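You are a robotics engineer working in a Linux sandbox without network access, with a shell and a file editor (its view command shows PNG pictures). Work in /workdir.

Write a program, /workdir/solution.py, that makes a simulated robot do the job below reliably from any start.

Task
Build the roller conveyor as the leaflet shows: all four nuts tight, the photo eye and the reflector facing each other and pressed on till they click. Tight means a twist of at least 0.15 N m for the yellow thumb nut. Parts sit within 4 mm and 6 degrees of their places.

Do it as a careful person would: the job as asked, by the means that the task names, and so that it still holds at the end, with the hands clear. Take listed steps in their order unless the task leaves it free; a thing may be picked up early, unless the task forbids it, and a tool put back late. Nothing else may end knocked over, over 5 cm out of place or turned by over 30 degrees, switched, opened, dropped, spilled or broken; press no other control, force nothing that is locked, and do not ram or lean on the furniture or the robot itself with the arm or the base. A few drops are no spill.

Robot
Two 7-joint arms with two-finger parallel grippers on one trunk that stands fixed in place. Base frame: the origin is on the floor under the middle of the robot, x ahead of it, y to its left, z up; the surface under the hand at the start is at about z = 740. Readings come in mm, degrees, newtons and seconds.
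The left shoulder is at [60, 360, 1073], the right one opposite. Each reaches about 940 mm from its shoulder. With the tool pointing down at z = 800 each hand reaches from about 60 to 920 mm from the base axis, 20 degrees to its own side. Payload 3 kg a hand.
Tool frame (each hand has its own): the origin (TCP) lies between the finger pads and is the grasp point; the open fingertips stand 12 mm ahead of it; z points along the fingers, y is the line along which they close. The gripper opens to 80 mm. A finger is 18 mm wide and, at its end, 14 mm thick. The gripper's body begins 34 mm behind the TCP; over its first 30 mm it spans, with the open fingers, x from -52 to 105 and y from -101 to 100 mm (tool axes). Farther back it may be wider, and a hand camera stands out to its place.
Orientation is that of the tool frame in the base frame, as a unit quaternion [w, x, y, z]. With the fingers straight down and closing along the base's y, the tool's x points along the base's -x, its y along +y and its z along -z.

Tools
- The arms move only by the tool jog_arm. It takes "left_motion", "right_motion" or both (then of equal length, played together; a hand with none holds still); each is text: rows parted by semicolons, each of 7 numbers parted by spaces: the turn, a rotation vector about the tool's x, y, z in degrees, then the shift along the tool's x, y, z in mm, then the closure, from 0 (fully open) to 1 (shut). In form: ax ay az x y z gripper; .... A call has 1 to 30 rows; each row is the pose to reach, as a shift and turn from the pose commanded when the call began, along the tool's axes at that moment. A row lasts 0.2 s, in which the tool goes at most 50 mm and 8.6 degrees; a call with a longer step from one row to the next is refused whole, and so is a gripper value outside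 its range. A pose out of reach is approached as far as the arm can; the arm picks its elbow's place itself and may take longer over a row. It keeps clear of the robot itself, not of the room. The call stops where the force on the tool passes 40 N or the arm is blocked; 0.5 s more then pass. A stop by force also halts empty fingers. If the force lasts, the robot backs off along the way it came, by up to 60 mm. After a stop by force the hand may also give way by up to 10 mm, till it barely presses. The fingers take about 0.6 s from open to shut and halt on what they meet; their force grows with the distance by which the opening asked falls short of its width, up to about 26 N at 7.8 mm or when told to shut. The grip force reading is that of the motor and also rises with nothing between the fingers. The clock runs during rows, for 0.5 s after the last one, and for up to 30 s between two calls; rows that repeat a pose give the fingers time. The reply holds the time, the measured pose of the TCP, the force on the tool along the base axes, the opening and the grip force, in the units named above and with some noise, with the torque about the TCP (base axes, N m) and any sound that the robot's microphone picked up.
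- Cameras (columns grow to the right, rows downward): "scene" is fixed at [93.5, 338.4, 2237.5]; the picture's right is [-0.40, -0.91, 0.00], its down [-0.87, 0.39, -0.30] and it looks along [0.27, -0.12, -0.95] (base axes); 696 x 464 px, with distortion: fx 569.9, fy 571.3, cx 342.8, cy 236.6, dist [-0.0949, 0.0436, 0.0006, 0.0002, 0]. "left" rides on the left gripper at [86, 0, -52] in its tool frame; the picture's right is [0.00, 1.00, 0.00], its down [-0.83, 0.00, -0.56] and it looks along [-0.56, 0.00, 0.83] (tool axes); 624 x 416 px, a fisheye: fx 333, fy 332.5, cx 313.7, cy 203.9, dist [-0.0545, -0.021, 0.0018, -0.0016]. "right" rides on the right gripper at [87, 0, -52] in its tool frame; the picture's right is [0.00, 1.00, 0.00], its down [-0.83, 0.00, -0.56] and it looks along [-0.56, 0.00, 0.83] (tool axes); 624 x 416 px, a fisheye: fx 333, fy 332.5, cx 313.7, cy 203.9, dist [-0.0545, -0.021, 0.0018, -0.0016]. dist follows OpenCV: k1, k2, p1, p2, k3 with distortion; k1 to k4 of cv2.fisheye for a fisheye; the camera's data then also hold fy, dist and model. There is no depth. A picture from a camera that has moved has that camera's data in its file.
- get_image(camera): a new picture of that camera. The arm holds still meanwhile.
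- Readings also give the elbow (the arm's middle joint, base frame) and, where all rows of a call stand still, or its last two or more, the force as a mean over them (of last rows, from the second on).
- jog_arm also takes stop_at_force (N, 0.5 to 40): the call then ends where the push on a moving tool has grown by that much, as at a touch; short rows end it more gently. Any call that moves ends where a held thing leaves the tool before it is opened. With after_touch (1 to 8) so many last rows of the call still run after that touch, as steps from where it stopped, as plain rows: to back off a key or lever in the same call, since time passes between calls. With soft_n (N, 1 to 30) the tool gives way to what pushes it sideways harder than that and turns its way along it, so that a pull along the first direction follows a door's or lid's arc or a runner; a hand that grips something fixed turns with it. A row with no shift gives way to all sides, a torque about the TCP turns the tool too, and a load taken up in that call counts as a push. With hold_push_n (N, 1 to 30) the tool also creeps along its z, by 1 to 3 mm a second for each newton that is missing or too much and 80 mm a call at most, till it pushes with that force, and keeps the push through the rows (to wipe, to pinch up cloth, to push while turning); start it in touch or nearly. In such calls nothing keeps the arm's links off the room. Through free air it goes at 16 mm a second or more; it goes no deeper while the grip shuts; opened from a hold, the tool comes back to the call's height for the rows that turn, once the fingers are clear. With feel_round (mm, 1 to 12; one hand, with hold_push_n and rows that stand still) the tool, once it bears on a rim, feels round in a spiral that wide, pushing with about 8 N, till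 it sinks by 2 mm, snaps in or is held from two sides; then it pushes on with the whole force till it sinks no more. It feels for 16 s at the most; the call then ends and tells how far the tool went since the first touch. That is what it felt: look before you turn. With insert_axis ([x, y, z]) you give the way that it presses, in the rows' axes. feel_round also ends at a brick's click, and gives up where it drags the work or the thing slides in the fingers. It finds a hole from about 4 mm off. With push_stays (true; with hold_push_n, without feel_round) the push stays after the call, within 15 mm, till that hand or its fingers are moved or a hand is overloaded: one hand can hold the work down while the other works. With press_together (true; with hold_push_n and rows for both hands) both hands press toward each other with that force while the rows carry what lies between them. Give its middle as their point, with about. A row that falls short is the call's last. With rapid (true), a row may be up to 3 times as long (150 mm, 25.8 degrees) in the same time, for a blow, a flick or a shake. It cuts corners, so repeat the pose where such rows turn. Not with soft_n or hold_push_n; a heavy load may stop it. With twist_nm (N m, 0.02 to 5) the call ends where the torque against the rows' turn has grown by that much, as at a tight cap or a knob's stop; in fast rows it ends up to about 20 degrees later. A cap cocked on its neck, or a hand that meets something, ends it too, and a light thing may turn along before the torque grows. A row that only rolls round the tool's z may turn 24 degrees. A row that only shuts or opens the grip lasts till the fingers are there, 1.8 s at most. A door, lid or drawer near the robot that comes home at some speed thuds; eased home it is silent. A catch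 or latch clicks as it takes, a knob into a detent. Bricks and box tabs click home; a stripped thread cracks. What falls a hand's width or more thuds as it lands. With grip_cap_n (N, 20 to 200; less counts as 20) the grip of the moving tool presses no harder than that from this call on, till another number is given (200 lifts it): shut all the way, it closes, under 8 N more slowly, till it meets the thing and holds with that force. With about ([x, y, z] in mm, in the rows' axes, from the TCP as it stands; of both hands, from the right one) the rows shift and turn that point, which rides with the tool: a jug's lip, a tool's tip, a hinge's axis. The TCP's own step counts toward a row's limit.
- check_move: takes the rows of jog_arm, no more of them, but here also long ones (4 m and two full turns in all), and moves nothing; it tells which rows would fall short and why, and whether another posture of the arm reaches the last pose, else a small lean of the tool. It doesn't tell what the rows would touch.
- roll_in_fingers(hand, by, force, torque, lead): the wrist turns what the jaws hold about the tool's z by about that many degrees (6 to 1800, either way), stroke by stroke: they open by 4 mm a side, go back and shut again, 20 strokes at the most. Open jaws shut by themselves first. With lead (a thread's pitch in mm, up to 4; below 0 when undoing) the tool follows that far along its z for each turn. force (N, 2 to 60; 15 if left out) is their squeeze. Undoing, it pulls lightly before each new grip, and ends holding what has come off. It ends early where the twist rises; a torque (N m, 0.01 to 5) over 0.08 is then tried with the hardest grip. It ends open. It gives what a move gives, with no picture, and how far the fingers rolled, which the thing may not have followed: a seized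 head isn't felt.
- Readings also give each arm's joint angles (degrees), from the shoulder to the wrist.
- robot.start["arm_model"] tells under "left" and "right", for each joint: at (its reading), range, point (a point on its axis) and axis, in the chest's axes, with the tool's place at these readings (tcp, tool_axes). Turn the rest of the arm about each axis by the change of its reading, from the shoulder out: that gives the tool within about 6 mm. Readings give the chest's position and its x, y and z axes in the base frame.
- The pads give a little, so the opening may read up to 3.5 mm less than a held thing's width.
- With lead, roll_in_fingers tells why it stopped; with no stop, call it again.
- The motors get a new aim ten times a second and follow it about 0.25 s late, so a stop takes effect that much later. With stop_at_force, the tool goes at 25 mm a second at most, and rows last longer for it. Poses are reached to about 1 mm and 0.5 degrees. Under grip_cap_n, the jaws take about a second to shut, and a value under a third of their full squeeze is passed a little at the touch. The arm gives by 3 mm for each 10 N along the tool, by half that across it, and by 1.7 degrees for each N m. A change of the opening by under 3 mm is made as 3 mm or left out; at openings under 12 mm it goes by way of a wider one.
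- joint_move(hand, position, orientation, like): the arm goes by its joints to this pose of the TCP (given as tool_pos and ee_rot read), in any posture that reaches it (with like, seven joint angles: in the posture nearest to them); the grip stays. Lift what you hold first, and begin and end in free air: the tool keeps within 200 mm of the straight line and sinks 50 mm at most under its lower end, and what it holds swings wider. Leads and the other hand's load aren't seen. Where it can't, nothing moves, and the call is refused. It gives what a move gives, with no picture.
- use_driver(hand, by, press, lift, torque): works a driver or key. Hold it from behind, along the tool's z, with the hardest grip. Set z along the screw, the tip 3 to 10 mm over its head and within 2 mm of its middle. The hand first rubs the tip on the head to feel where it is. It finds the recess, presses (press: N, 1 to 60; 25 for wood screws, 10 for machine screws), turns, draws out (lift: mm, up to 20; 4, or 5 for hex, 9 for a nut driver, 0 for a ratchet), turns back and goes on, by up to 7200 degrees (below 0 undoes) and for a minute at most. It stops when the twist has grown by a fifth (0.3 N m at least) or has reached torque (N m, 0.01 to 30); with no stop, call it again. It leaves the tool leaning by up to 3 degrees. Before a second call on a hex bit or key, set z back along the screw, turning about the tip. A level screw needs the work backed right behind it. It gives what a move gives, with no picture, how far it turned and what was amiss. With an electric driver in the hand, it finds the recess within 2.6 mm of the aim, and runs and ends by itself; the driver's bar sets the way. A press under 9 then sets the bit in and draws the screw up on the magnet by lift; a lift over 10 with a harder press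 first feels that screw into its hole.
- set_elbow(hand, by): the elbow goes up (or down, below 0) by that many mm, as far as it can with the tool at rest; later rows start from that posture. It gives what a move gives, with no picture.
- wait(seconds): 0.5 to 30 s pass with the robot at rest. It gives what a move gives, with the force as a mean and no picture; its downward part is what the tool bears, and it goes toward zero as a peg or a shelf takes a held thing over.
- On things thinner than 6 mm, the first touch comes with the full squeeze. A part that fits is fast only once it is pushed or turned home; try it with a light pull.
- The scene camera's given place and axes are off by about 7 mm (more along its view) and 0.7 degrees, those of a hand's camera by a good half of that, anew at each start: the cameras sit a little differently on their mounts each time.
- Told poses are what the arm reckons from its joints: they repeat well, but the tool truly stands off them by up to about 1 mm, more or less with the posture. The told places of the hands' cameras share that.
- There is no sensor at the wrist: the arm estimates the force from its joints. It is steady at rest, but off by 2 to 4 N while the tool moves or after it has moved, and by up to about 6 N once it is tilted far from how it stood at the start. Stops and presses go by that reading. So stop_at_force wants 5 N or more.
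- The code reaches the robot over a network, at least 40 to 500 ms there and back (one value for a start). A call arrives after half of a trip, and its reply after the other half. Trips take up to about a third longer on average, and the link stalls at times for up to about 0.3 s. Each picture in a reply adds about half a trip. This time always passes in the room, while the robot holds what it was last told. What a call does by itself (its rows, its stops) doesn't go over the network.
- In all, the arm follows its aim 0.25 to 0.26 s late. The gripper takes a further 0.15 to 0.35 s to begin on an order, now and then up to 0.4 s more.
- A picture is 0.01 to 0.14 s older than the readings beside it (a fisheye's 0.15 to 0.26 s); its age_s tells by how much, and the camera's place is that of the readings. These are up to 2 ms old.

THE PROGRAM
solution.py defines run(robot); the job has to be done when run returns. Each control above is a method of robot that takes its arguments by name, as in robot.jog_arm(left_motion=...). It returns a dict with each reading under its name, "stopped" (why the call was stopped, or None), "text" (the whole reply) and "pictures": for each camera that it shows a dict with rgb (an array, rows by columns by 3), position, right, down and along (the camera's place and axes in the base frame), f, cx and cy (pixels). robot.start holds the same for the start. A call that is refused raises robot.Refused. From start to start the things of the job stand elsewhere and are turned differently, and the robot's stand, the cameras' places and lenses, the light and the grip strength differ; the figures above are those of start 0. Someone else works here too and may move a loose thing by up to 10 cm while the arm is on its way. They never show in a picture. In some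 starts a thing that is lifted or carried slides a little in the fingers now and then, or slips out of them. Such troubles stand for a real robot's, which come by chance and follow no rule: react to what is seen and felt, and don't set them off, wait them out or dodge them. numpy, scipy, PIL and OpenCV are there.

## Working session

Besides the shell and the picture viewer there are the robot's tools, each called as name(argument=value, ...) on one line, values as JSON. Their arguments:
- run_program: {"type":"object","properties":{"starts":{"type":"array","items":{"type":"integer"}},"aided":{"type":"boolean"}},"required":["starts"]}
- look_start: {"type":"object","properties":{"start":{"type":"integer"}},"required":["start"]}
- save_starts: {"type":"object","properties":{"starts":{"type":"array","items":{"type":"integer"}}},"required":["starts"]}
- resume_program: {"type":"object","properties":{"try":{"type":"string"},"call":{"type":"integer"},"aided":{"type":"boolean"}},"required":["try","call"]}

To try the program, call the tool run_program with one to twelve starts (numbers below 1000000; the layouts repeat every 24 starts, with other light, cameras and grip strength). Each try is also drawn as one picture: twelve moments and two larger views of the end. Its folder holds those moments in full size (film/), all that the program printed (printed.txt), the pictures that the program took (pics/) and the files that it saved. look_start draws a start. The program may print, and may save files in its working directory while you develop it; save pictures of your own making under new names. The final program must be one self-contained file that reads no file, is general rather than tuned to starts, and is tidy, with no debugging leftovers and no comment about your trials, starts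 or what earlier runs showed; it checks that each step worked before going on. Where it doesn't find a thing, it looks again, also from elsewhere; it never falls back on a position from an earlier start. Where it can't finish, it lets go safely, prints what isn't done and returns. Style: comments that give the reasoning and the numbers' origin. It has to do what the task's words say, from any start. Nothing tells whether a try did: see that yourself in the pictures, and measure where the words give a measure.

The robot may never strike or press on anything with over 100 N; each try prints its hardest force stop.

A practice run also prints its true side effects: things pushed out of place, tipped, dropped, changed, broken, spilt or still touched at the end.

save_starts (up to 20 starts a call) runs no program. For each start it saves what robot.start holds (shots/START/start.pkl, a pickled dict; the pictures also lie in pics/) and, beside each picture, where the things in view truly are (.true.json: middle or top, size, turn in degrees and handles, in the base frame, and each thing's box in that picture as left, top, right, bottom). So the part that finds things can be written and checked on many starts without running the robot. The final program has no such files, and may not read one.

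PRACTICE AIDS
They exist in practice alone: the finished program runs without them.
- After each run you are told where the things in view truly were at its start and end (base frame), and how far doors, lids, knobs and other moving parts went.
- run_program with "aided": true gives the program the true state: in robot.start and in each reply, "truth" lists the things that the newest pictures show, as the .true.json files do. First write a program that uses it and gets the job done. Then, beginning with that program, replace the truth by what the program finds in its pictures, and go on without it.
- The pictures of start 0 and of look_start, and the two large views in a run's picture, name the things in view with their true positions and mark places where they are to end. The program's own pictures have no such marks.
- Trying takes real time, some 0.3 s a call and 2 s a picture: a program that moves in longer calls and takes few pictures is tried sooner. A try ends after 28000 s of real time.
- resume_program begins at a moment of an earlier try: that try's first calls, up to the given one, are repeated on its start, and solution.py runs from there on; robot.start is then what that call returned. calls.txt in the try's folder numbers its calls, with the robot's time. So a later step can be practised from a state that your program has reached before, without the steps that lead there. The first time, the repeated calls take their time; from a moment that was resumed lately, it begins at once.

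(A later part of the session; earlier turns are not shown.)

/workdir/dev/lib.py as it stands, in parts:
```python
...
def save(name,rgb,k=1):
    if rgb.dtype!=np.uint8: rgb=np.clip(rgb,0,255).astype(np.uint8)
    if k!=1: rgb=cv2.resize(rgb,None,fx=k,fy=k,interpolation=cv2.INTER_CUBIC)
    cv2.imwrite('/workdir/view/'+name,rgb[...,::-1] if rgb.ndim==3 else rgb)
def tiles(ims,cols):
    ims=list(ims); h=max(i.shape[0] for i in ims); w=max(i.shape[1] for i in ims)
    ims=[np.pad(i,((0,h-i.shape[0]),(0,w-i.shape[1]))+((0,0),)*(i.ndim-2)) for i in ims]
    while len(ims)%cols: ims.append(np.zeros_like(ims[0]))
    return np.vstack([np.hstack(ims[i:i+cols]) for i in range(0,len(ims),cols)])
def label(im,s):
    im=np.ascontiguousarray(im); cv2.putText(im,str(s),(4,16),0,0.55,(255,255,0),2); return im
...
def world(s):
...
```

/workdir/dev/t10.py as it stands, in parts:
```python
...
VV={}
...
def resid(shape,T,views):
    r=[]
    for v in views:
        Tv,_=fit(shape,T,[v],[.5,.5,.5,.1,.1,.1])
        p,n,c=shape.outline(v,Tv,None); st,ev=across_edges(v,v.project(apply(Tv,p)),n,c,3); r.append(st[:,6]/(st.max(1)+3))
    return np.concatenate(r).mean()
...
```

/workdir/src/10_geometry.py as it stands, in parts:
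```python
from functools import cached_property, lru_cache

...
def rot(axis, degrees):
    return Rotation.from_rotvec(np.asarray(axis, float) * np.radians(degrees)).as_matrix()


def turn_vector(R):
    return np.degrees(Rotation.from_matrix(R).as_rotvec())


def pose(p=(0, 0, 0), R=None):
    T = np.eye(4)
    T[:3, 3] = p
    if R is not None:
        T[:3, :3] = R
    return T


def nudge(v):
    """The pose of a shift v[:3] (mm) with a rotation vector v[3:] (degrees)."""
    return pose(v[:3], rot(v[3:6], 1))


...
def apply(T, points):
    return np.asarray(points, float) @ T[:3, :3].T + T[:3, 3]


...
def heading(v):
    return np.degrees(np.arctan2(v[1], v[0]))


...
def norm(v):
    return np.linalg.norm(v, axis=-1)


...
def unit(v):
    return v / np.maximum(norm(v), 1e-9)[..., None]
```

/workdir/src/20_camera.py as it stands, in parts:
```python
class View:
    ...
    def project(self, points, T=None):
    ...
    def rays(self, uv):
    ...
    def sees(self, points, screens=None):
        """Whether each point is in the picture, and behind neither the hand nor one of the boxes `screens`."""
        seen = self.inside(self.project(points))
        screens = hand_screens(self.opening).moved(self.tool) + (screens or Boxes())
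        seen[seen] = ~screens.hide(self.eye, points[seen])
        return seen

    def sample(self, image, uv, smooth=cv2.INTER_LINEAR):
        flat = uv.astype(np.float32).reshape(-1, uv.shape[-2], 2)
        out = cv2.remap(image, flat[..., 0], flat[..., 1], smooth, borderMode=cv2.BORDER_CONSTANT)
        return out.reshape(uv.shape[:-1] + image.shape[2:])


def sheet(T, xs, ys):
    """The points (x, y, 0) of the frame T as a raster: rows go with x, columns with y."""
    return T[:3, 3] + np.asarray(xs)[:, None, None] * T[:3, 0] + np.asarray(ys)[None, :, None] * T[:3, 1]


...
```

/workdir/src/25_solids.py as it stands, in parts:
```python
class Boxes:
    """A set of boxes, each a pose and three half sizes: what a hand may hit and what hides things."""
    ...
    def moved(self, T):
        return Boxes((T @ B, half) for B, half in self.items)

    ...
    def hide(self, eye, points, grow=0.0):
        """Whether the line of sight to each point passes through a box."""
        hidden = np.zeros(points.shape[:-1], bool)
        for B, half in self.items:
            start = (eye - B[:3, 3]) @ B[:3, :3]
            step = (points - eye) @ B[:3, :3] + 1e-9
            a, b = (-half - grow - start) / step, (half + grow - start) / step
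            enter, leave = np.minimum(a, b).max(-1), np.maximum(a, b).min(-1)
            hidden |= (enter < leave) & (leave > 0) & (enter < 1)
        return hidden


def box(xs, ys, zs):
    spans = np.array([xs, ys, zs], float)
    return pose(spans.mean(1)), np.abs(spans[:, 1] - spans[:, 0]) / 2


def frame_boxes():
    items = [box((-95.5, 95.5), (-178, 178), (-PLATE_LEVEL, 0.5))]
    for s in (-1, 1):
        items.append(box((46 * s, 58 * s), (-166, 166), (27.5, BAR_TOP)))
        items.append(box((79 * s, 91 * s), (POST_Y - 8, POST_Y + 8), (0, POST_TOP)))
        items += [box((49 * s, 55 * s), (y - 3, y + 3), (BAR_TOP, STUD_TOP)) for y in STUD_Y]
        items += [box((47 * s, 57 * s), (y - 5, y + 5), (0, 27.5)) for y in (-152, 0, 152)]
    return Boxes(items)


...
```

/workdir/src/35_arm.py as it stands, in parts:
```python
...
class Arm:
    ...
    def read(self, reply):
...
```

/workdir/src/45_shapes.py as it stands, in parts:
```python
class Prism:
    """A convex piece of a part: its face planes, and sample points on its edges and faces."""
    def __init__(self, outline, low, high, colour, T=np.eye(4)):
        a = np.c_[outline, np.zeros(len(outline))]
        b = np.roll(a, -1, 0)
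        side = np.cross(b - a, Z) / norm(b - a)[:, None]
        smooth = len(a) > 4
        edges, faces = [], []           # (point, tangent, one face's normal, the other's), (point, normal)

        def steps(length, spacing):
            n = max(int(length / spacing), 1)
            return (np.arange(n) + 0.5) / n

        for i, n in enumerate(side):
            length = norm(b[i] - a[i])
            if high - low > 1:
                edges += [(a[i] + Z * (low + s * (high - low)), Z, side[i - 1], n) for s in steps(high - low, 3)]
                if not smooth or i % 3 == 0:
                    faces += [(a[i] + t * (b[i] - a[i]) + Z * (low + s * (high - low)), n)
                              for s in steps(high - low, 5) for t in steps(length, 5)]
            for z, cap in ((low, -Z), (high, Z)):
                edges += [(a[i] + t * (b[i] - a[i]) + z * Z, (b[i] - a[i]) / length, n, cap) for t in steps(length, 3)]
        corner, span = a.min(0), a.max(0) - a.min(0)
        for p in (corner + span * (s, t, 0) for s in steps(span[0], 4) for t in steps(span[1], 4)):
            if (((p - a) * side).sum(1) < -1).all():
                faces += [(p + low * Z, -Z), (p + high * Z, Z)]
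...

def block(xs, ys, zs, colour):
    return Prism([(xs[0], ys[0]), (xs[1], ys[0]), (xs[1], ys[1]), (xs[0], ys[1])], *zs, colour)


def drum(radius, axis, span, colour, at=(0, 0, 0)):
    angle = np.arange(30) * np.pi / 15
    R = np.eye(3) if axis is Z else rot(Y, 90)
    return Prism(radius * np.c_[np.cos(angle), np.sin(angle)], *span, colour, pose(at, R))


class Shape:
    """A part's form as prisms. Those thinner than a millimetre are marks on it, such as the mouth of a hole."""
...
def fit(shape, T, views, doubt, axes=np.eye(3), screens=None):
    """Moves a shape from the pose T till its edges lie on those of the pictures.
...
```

View /workdir/view/a.png

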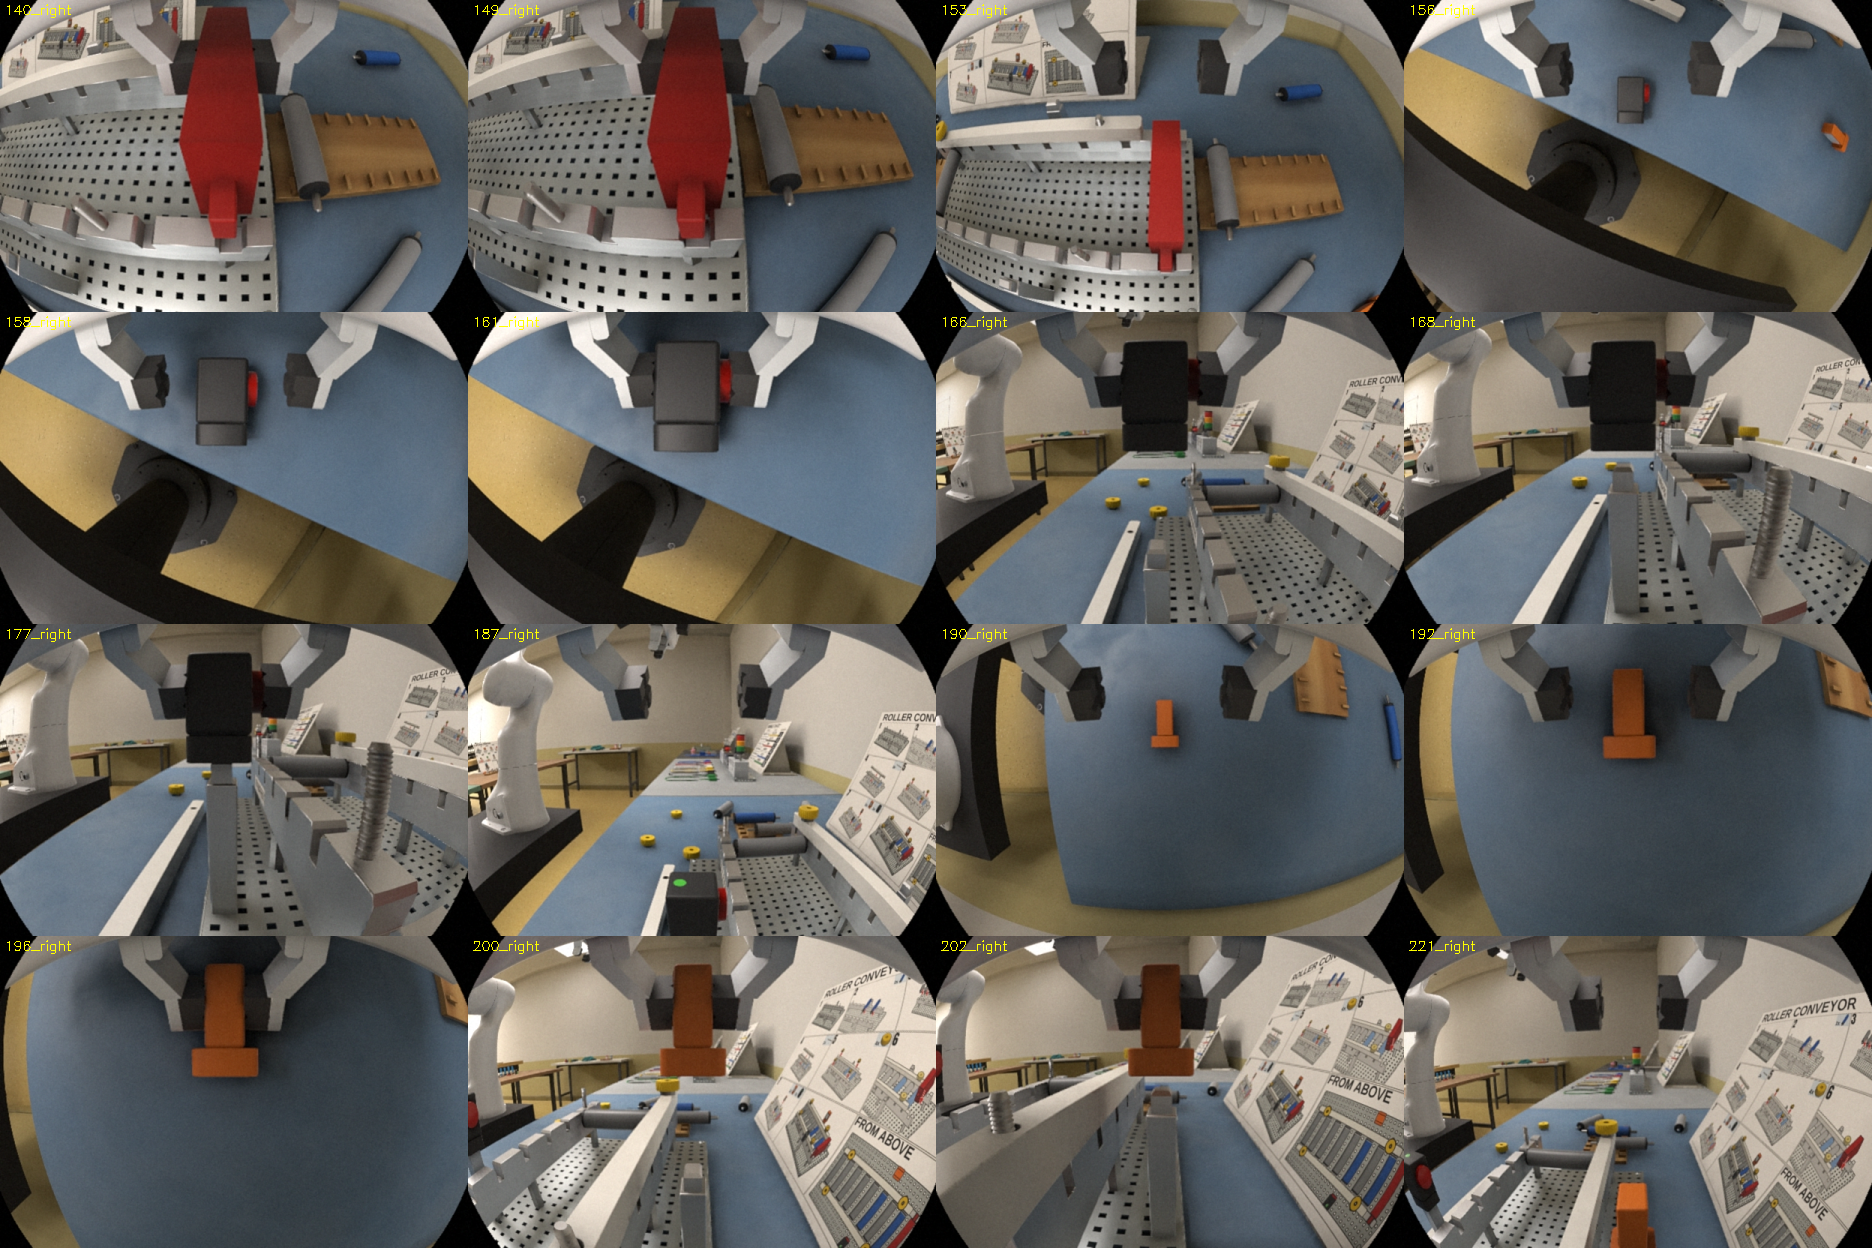

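```bash
cd /workdir; cat > dev/t11.py <<'EOF'
exec(open('/workdir/dev/lib.py').read())
def top(V,P,z=740,k=2.):
    xs=np.arange(480,-380,-k); ys=np.arange(760,-760,-k)
    pts=sheet(pose((P[0,3],P[1,3],z)),xs,ys); out=np.zeros(pts.shape,np.float32); best=np.zeros(pts.shape[:2])
    for v in V:
        d=v.eye-pts; w=(d[...,2]/norm(d))**3*v.sees(pts,frame_boxes().moved(P))+1e-4*v.sees(pts)
        im=v.sample(v.rgb,v.project(pts)); m=w>best; out[m]=im[m]; best[m]=w[m]
    return out.astype(np.uint8)
ims=[]
for s in (1,4,11,15,20,21):
    V,P=world(s); im=top([V[k] for k in (0,1,2,8,9,10)],P)
    for x in range(-300,481,100): cv2.line(im,(0,(480-x)//2),(8,(480-x)//2),(255,0,0))
    for y in range(-700,701,100): cv2.line(im,((760-y)//2,0),((760-y)//2,8),(255,0,0))
    ims.append(label(im,s))
save('a.png',tiles(ims,2))
EOF
python3 dev/t11.py
```

```text
(no output)
```

View /workdir/view/a.png

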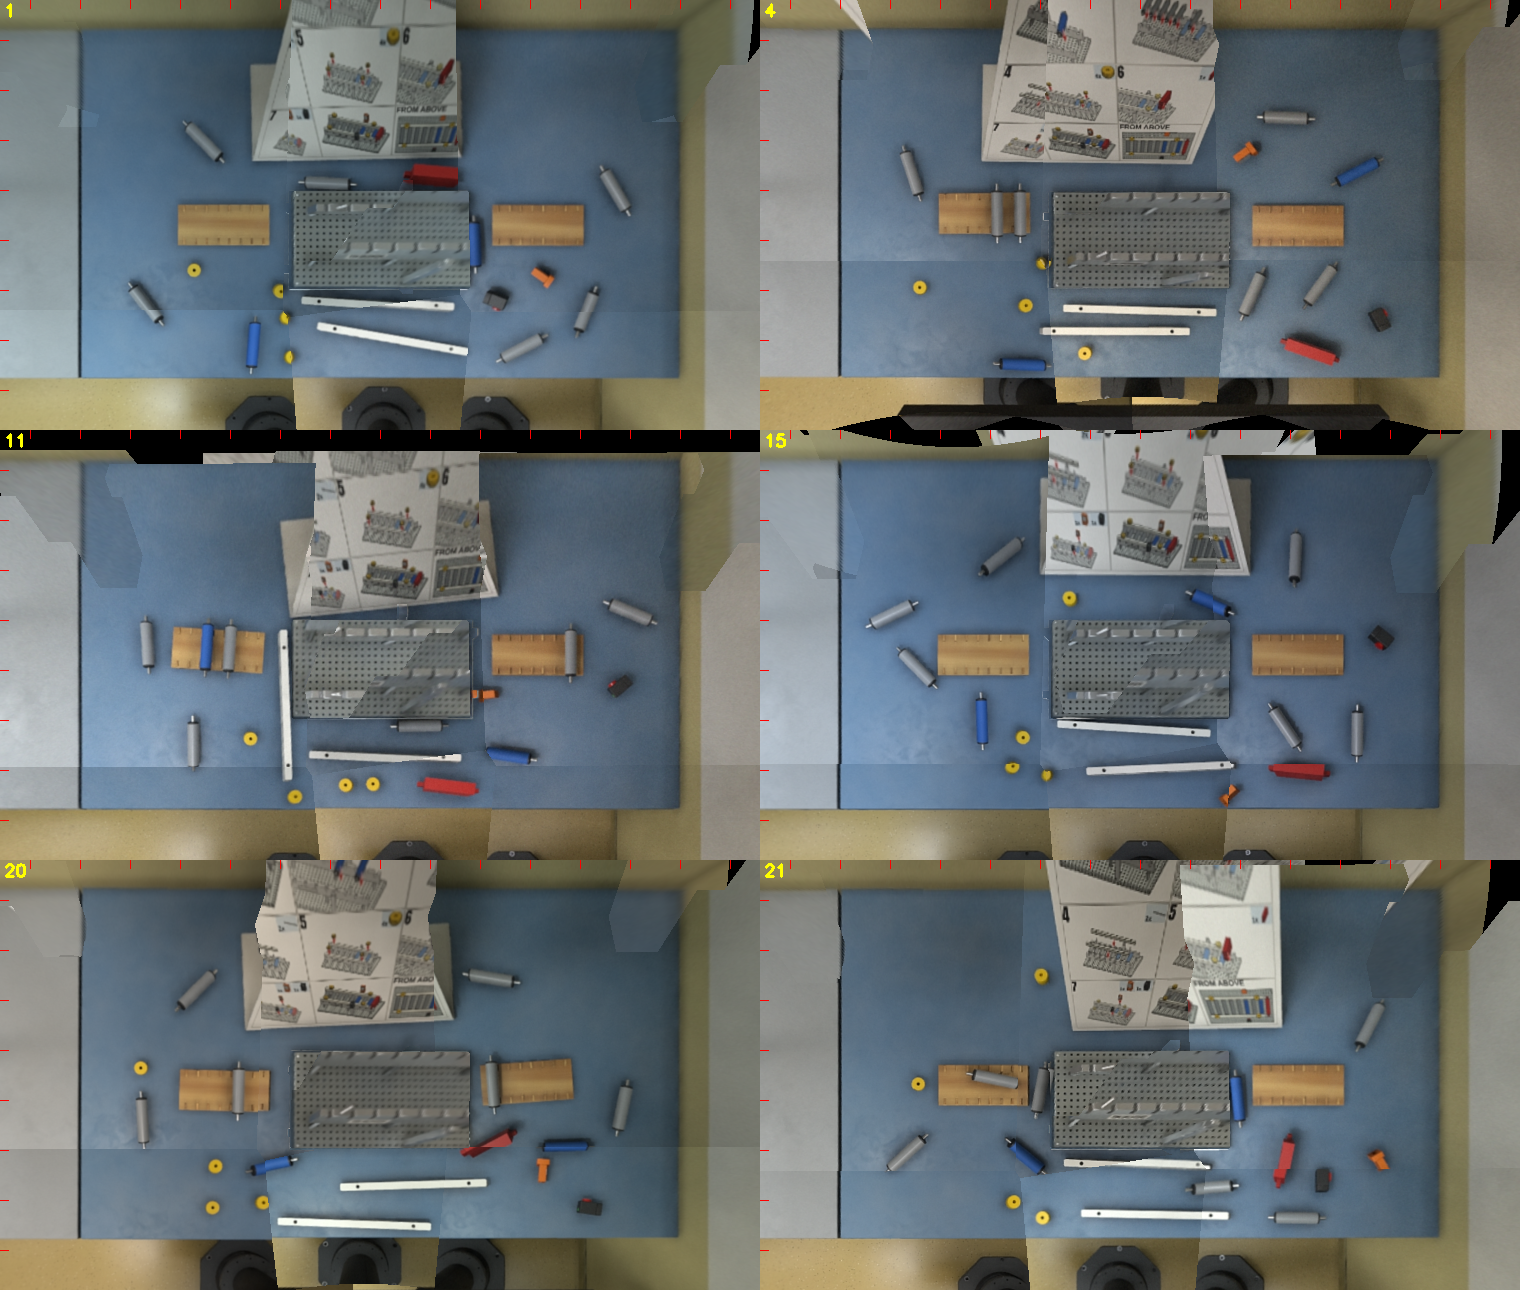

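```bash
cd /workdir; cat > /tmp/p.py <<'EOF'
s=open('/workdir/src/25_solids.py').read()
a=s.index('        hidden = np.zeros'); b=s.index('def box(')
s=s[:a]+'''        rays = (points - eye).reshape(-1, 3)
        directions, hidden = unit(rays), np.zeros(len(rays), bool)
        for B, half in self.items:
            middle, radius = B[:3, 3] - eye, norm(half + grow)
            toward = np.flatnonzero(directions @ middle > np.sqrt(norm(middle) ** 2 - radius ** 2)
                                    if norm(middle) > radius else ~hidden)
            start, step = -middle @ B[:3, :3], rays[toward] @ B[:3, :3] + 1e-9
            a, b = (-half - grow - start) / step, (half + grow - start) / step
            enter, leave = np.minimum(a, b).max(-1), np.maximum(a, b).min(-1)
            hidden[toward] |= (enter < leave) & (leave > 0) & (enter < 1)
        return hidden.reshape(points.shape[:-1])


'''+s[b:]
s=s.replace("(27.5, BAR_TOP)","(28.7, BAR_TOP)").replace("(0, 27.5)","(0, 28.7)")
open('/workdir/src/25_solids.py','w').write(s)
s=open('/workdir/src/45_shapes.py').read()
s=s.replace("        smooth = len(a) > 4\n","").replace("if not smooth or i % 3 == 0:","if length > 5 or (i % 3 == 0 and len(a) > 8):")
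s=s.replace('''def block(xs, ys, zs, colour):
    return Prism([(xs[0], ys[0]), (xs[1], ys[0]), (xs[1], ys[1]), (xs[0], ys[1])], *zs, colour)
''','''def block(xs, ys, zs, colour, bevel=0.0):
    corners = np.array([(xs[0], ys[0]), (xs[1], ys[0]), (xs[1], ys[1]), (xs[0], ys[1])], float)
    if bevel:
        corners = [c + bevel * unit(corners[(i + d) % 4] - c) for i, c in enumerate(corners) for d in (-1, 1)]
    return Prism(corners, *zs, colour)
''')
open('/workdir/src/45_shapes.py','w').write(s)
EOF
python3 /tmp/p.py
cat > dev/t12.py <<'EOF'
__name__='x'
exec(open('/workdir/dev/t10.py').read())
def eye(w=12,wb=11.5,wx=11.5,h=21,lz=6.5,lr=9.5,lp=16,c=1.5,cb=1.): return Shape(block((-w,w),(-w,w),(-h,-h+10),BLACK,c),block((-wx,wx),(-wb,wb),(-h+10,h),BLACK,cb),drum(lr,X,(wx,lp),RED,(0,0,lz)))
def refl(w=12,h=21,f=10,t0=-7,t1=7,sw=12,c=1.5,cb=1.,gw=10,g0=-8,g1=19): return Shape(block((-w,w),(-w,w),(-h,-h+f),ORANGE,c),block((t0,t1),(-sw,sw),(-h+f,h),ORANGE,cb),block((t1,t1+.3),(-gw,gw),(g0,g1),GREY))
# left close-ups
EL=nudge([-0.9,1.06,1.49,0.51,-0.02,0.16]); 
ims=[]
for name,mk,views,T in (
    ('eye',eye,[VV[n] for n in VV if n<60],pose((328.6,-79.4,751.5),rot(Z,26)@np.array([[0,0,1],[-1,0,0],[0,-1,0.]]))),
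    ('refl',refl,[VV[n] for n in VV if 60<n<80],pose((420.7,-324.7,751.5),rot(Z,88.9)@np.array([[0,0,1],[1,0,0],[0,1,0.]])))):
    par=dict(zip(mk.__code__.co_varnames,mk.__defaults__))
    for it in range(3):
        T,sh=fit(mk(**par),T,views,[1,1,1,0,0,1]); print(par,sh,T[:3,3],heading(T[:3,0]),heading(T[:3,2]))
        if it==2: break
        for k in par:
            c=[par[k]+d for d in (-.5,0,.5) if abs(par[k]+d)>0]; r=[resid(mk(**{**par,k:x}),T,views) for x in c]; par[k]=c[int(np.argmax(r))]
EOF
time python3 dev/t12.py
```

```text
{'w': 12, 'wb': 11.5, 'wx': 11.5, 'h': 21, 'lz': 6.5, 'lr': 9.5, 'lp': 16, 'c': 1.5, 'cb': 1.0} 0.7196765498652291 [328.71 -79.31 750.27] -64.63752669158224 25.362473308417762
{'w': 11.5, 'wb': 12.0, 'wx': 11.5, 'h': 20.5, 'lz': 7.0, 'lr': 9.0, 'lp': 16, 'c': 1.0, 'cb': 1.0} 0.8428184281842819 [328.63 -79.51 750.29] -65.05088278004314 24.949117219956864
{'w': 11.5, 'wb': 12.0, 'wx': 11.5, 'h': 20.5, 'lz': 7.0, 'lr': 9.0, 'lp': 16, 'c': 1.0, 'cb': 1.0} 0.8486486486486486 [328.63 -79.51 750.29] -65.13268130426658 24.867318695733424
{'w': 12, 'h': 21, 'f': 10, 't0': -7, 't1': 7, 'sw': 12, 'c': 1.5, 'cb': 1.0, 'gw': 10, 'g0': -8, 'g1': 19} 0.6592797783933518 [ 420.69 -324.54  750.58] 179.3641585251036 89.36415852510359
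{'w': 11.5, 'h': 21, 'f': 10, 't0': -6.5, 't1': 7, 'sw': 12.5, 'c': 1.0, 'cb': 1.0, 'gw': 10, 'g0': -7.5, 'g1': 19} 0.7110157367668097 [ 420.65 -324.65  750.42] 179.0348772650786 89.0348772650786
{'w': 11.5, 'h': 21, 'f': 10, 't0': -6.5, 't1': 7, 'sw': 12.0, 'c': 1.0, 'cb': 0.5, 'gw': 10, 'g0': -7.0, 'g1': 19} 0.7090909090909091 [ 420.63 -324.68  750.46] 178.9751747867969 88.9751747867969
real	0m16.614s
user	0m17.362s
sys	0m0.163s
```

```bash
cd /workdir; cat > src/50_parts.py <<'EOF'
class Kind:
    """A sort of part: its shape, its main colour, and the turns in which it can lie on the bench."""

    def __init__(self, name, count, colour, shape, rests):
        self.name, self.count, self.colour, self.shape, self.rests = name, count, colour, shape, rests
        self.corners = np.vstack([apply(B, half * CORNERS) for B, half in shape.boxes.items])

    def lying(self, R, x=0.0, y=0.0, level=BENCH):
        return pose((x, y, level - (self.corners @ R[2]).min()), R)


def roller(colour):
    ends = [drum(radius, X, sorted((s * a, s * b)), tint)
            for s in (-1, 1) for radius, a, b, tint in ((10.7, 40, 43, BLACK), (3, 43, 57, ANY))]
    return Shape(drum(11, X, (-40, 40), colour), *ends)


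# The parts as measured in close pictures. Long ones lie along their x; the two sensors stand along
# their z and look along their x.
CORNERS = np.array(list(product((-1, 1), repeat=3)))
UPRIGHT = np.eye(3)
SENSOR_RESTS = [rot(Y, 90) @ rot(Z, turn) for turn in (90, -90, 0, 180)] + [UPRIGHT, rot(X, 180)]
BLUE_ROLLER = Kind("blue roller", 2, BLUE, roller(BLUE), [UPRIGHT])
GREY_ROLLER = Kind("grey roller", 6, GREY, roller(GREY), [UPRIGHT])
RAIL = Kind("rail", 2, WHITE, Shape(
    block((-148, 148), (-7, 7), (-8, 8), WHITE),
    *(drum(3.7, Z, (z - 0.1, z + 0.1), ANY, (x, 0, 0)) for x in (-114, 114) for z in (-8, 8))), [UPRIGHT, rot(X, 90)])
NUT = Kind("nut", 4, YELLOW, Shape(
    drum(12.3, Z, (-3.5, 8), YELLOW), drum(7, Z, (-8, -3.5), ANY), drum(3.1, Z, (8, 8.1), ANY)),
    [UPRIGHT, rot(X, 180), rot(Y, 90)])
STOP = Kind("end stop", 1, RED, Shape(
    block((-45, 45), (-10, 10), (-23, 23), RED),
    *(block(xs, (-4, 4), (-12.3, 4), RED) for xs in ((-58, -45), (45, 58)))), [UPRIGHT, rot(X, 90), rot(X, 180)])
EYE = Kind("photo eye", 1, BLACK, Shape(
    block((-11.8, 11.8), (-12, 12), (-21, 20.6), BLACK, 1.2), drum(9, X, (11.8, 16), RED, (0, 0, 7))), SENSOR_RESTS)
REFLECTOR = Kind("reflector", 1, ORANGE, Shape(
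    block((-11.8, 11.8), (-12, 12), (-21, -11), ORANGE, 1.2), block((-6.6, 6.8), (-12, 12), (-11, 21), ORANGE),
    block((6.8, 7.1), (-10, 10), (-7.5, 19), GREY)), SENSOR_RESTS)
TRAY = Kind("tray", 2, WOOD, Shape(block((-90, 90), (-39, 39), (-4, 4), WOOD)), [UPRIGHT])
ROLLERS, SENSORS = (BLUE_ROLLER, GREY_ROLLER), (REFLECTOR, EYE)
PARTS = (RAIL, STOP, REFLECTOR, NUT, BLUE_ROLLER, GREY_ROLLER, EYE)


class Thing:
    def __init__(self, kind, T):
        self.kind, self.T = kind, T

    def boxes(self):
        return self.kind.shape.boxes.moved(self.T)


def all_boxes(things):
    return sum((thing.boxes() for thing in things), Boxes())
EOF
sed -i 's/^from functools import cached_property, lru_cache$/from functools import cached_property\nfrom itertools import product/' src/10_geometry.py
cat > dev/t13.py <<'EOF'
exec(open('/workdir/dev/lib.py').read())
def leaf(w=212,h=300): return Shape(block((0,2),(-w,w),(0,h),WHITE))
ims=[]
for s in (1,4,15,21):
    V,P=world(s); x,y={1:(160,46),4:(158,106),15:(190,-10),21:(146,-72)}[s]
    views=[V[k] for k in (1,9,10,6,14,16,2,0,8)]; scr=frame_boxes().moved(P)
    T=pose((P[0,3]+x,P[1,3]+y,740),rot(Y,28))
    T,sh=fit(leaf(),T,views,[5,5,0,0,2,2],screens=scr); print(s,T[:3,3]-P[:3,3],turn_vector(T[:3,:3]),sh)
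    for w in (208,209,210,211,212,213):
        T2,sh=fit(leaf(w),T,views,[2,2,0,0,1,1],screens=scr); print(' ',w,round(sh,2),end='')
    print()
    for h in (290,294,297,300,303,306):
        T2,sh=fit(leaf(210,h),T,views,[2,2,0,0,1,1],screens=scr); print(' ',h,round(sh,2),end='')
    T,sh=fit(leaf(210),T,views,[2,2,0,0,1,1],screens=scr); print('\n',T[:3,3]-P[:3,3],turn_vector(T[:3,:3]),sh)
    F=T@pose(R=np.array([[0,0,1],[0,1,0],[-1,0,0.]]))
    v=V[16]; im=v.sample(v.rgb,v.project(sheet(F,np.arange(-130,10,.5),np.arange(20,-230,-.5)))); ims.append(label(im,s))
    v=V[7]; im=v.sample(v.rgb,v.project(sheet(F,np.arange(-130,10,.5),np.arange(20,-230,-.5)))); ims.append(label(im,s))
save('a.png',tiles(ims,2),1.5)
EOF
time python3 dev/t13.py
```

```text
1 [162.47  47.35 -11.3 ] [-0.26 28.8   1.06] 0.8195739014647138
  208 0.68  209 0.75  210 0.85  211 0.87  212 0.82  213 0.81
  290 0.85  294 0.85  297 0.85  300 0.85  303 0.85  306 0.85
 [162.42  47.07 -11.3 ] [-0.28 28.14  1.09] 0.8474350433044637
4 [155.6  110.05 -11.3 ] [ 0.23 29.34 -0.91] 0.8661787767903816
  208 0.75  209 0.82  210 0.9  211 0.88  212 0.86  213 0.79
  290 0.86  294 0.88  297 0.9  300 0.9  303 0.9  306 0.9
 [155.47 108.21 -11.3 ] [ 0.19 28.85 -0.74] 0.8997901364113327
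15 [191.27  -9.9  -11.3 ] [ 0.07 28.16 -0.3 ] 0.7583187390542907
  208 0.74  209 0.8  210 0.86  211 0.83  212 0.76  213 0.75
  290 0.86  294 0.86  297 0.86  300 0.86  303 0.86  306 0.86
 [191.21  -8.88 -11.3 ] [ 0.07 28.33 -0.29] 0.8578901482127289
21 [142.97 -73.43 -11.3 ] [-0.28 28.67  1.14] 0.7987692307692308
  208 0.71  209 0.8  210 0.86  211 0.86  212 0.8  213 0.76
  290 0.86  294 0.86  297 0.86  300 0.86  303 0.86  306 0.86
 [142.62 -73.05 -11.3 ] [-0.25 28.1   1.  ] 0.8554663372452131
real	0m26.712s
user	0m25.207s
sys	0m0.606s
```

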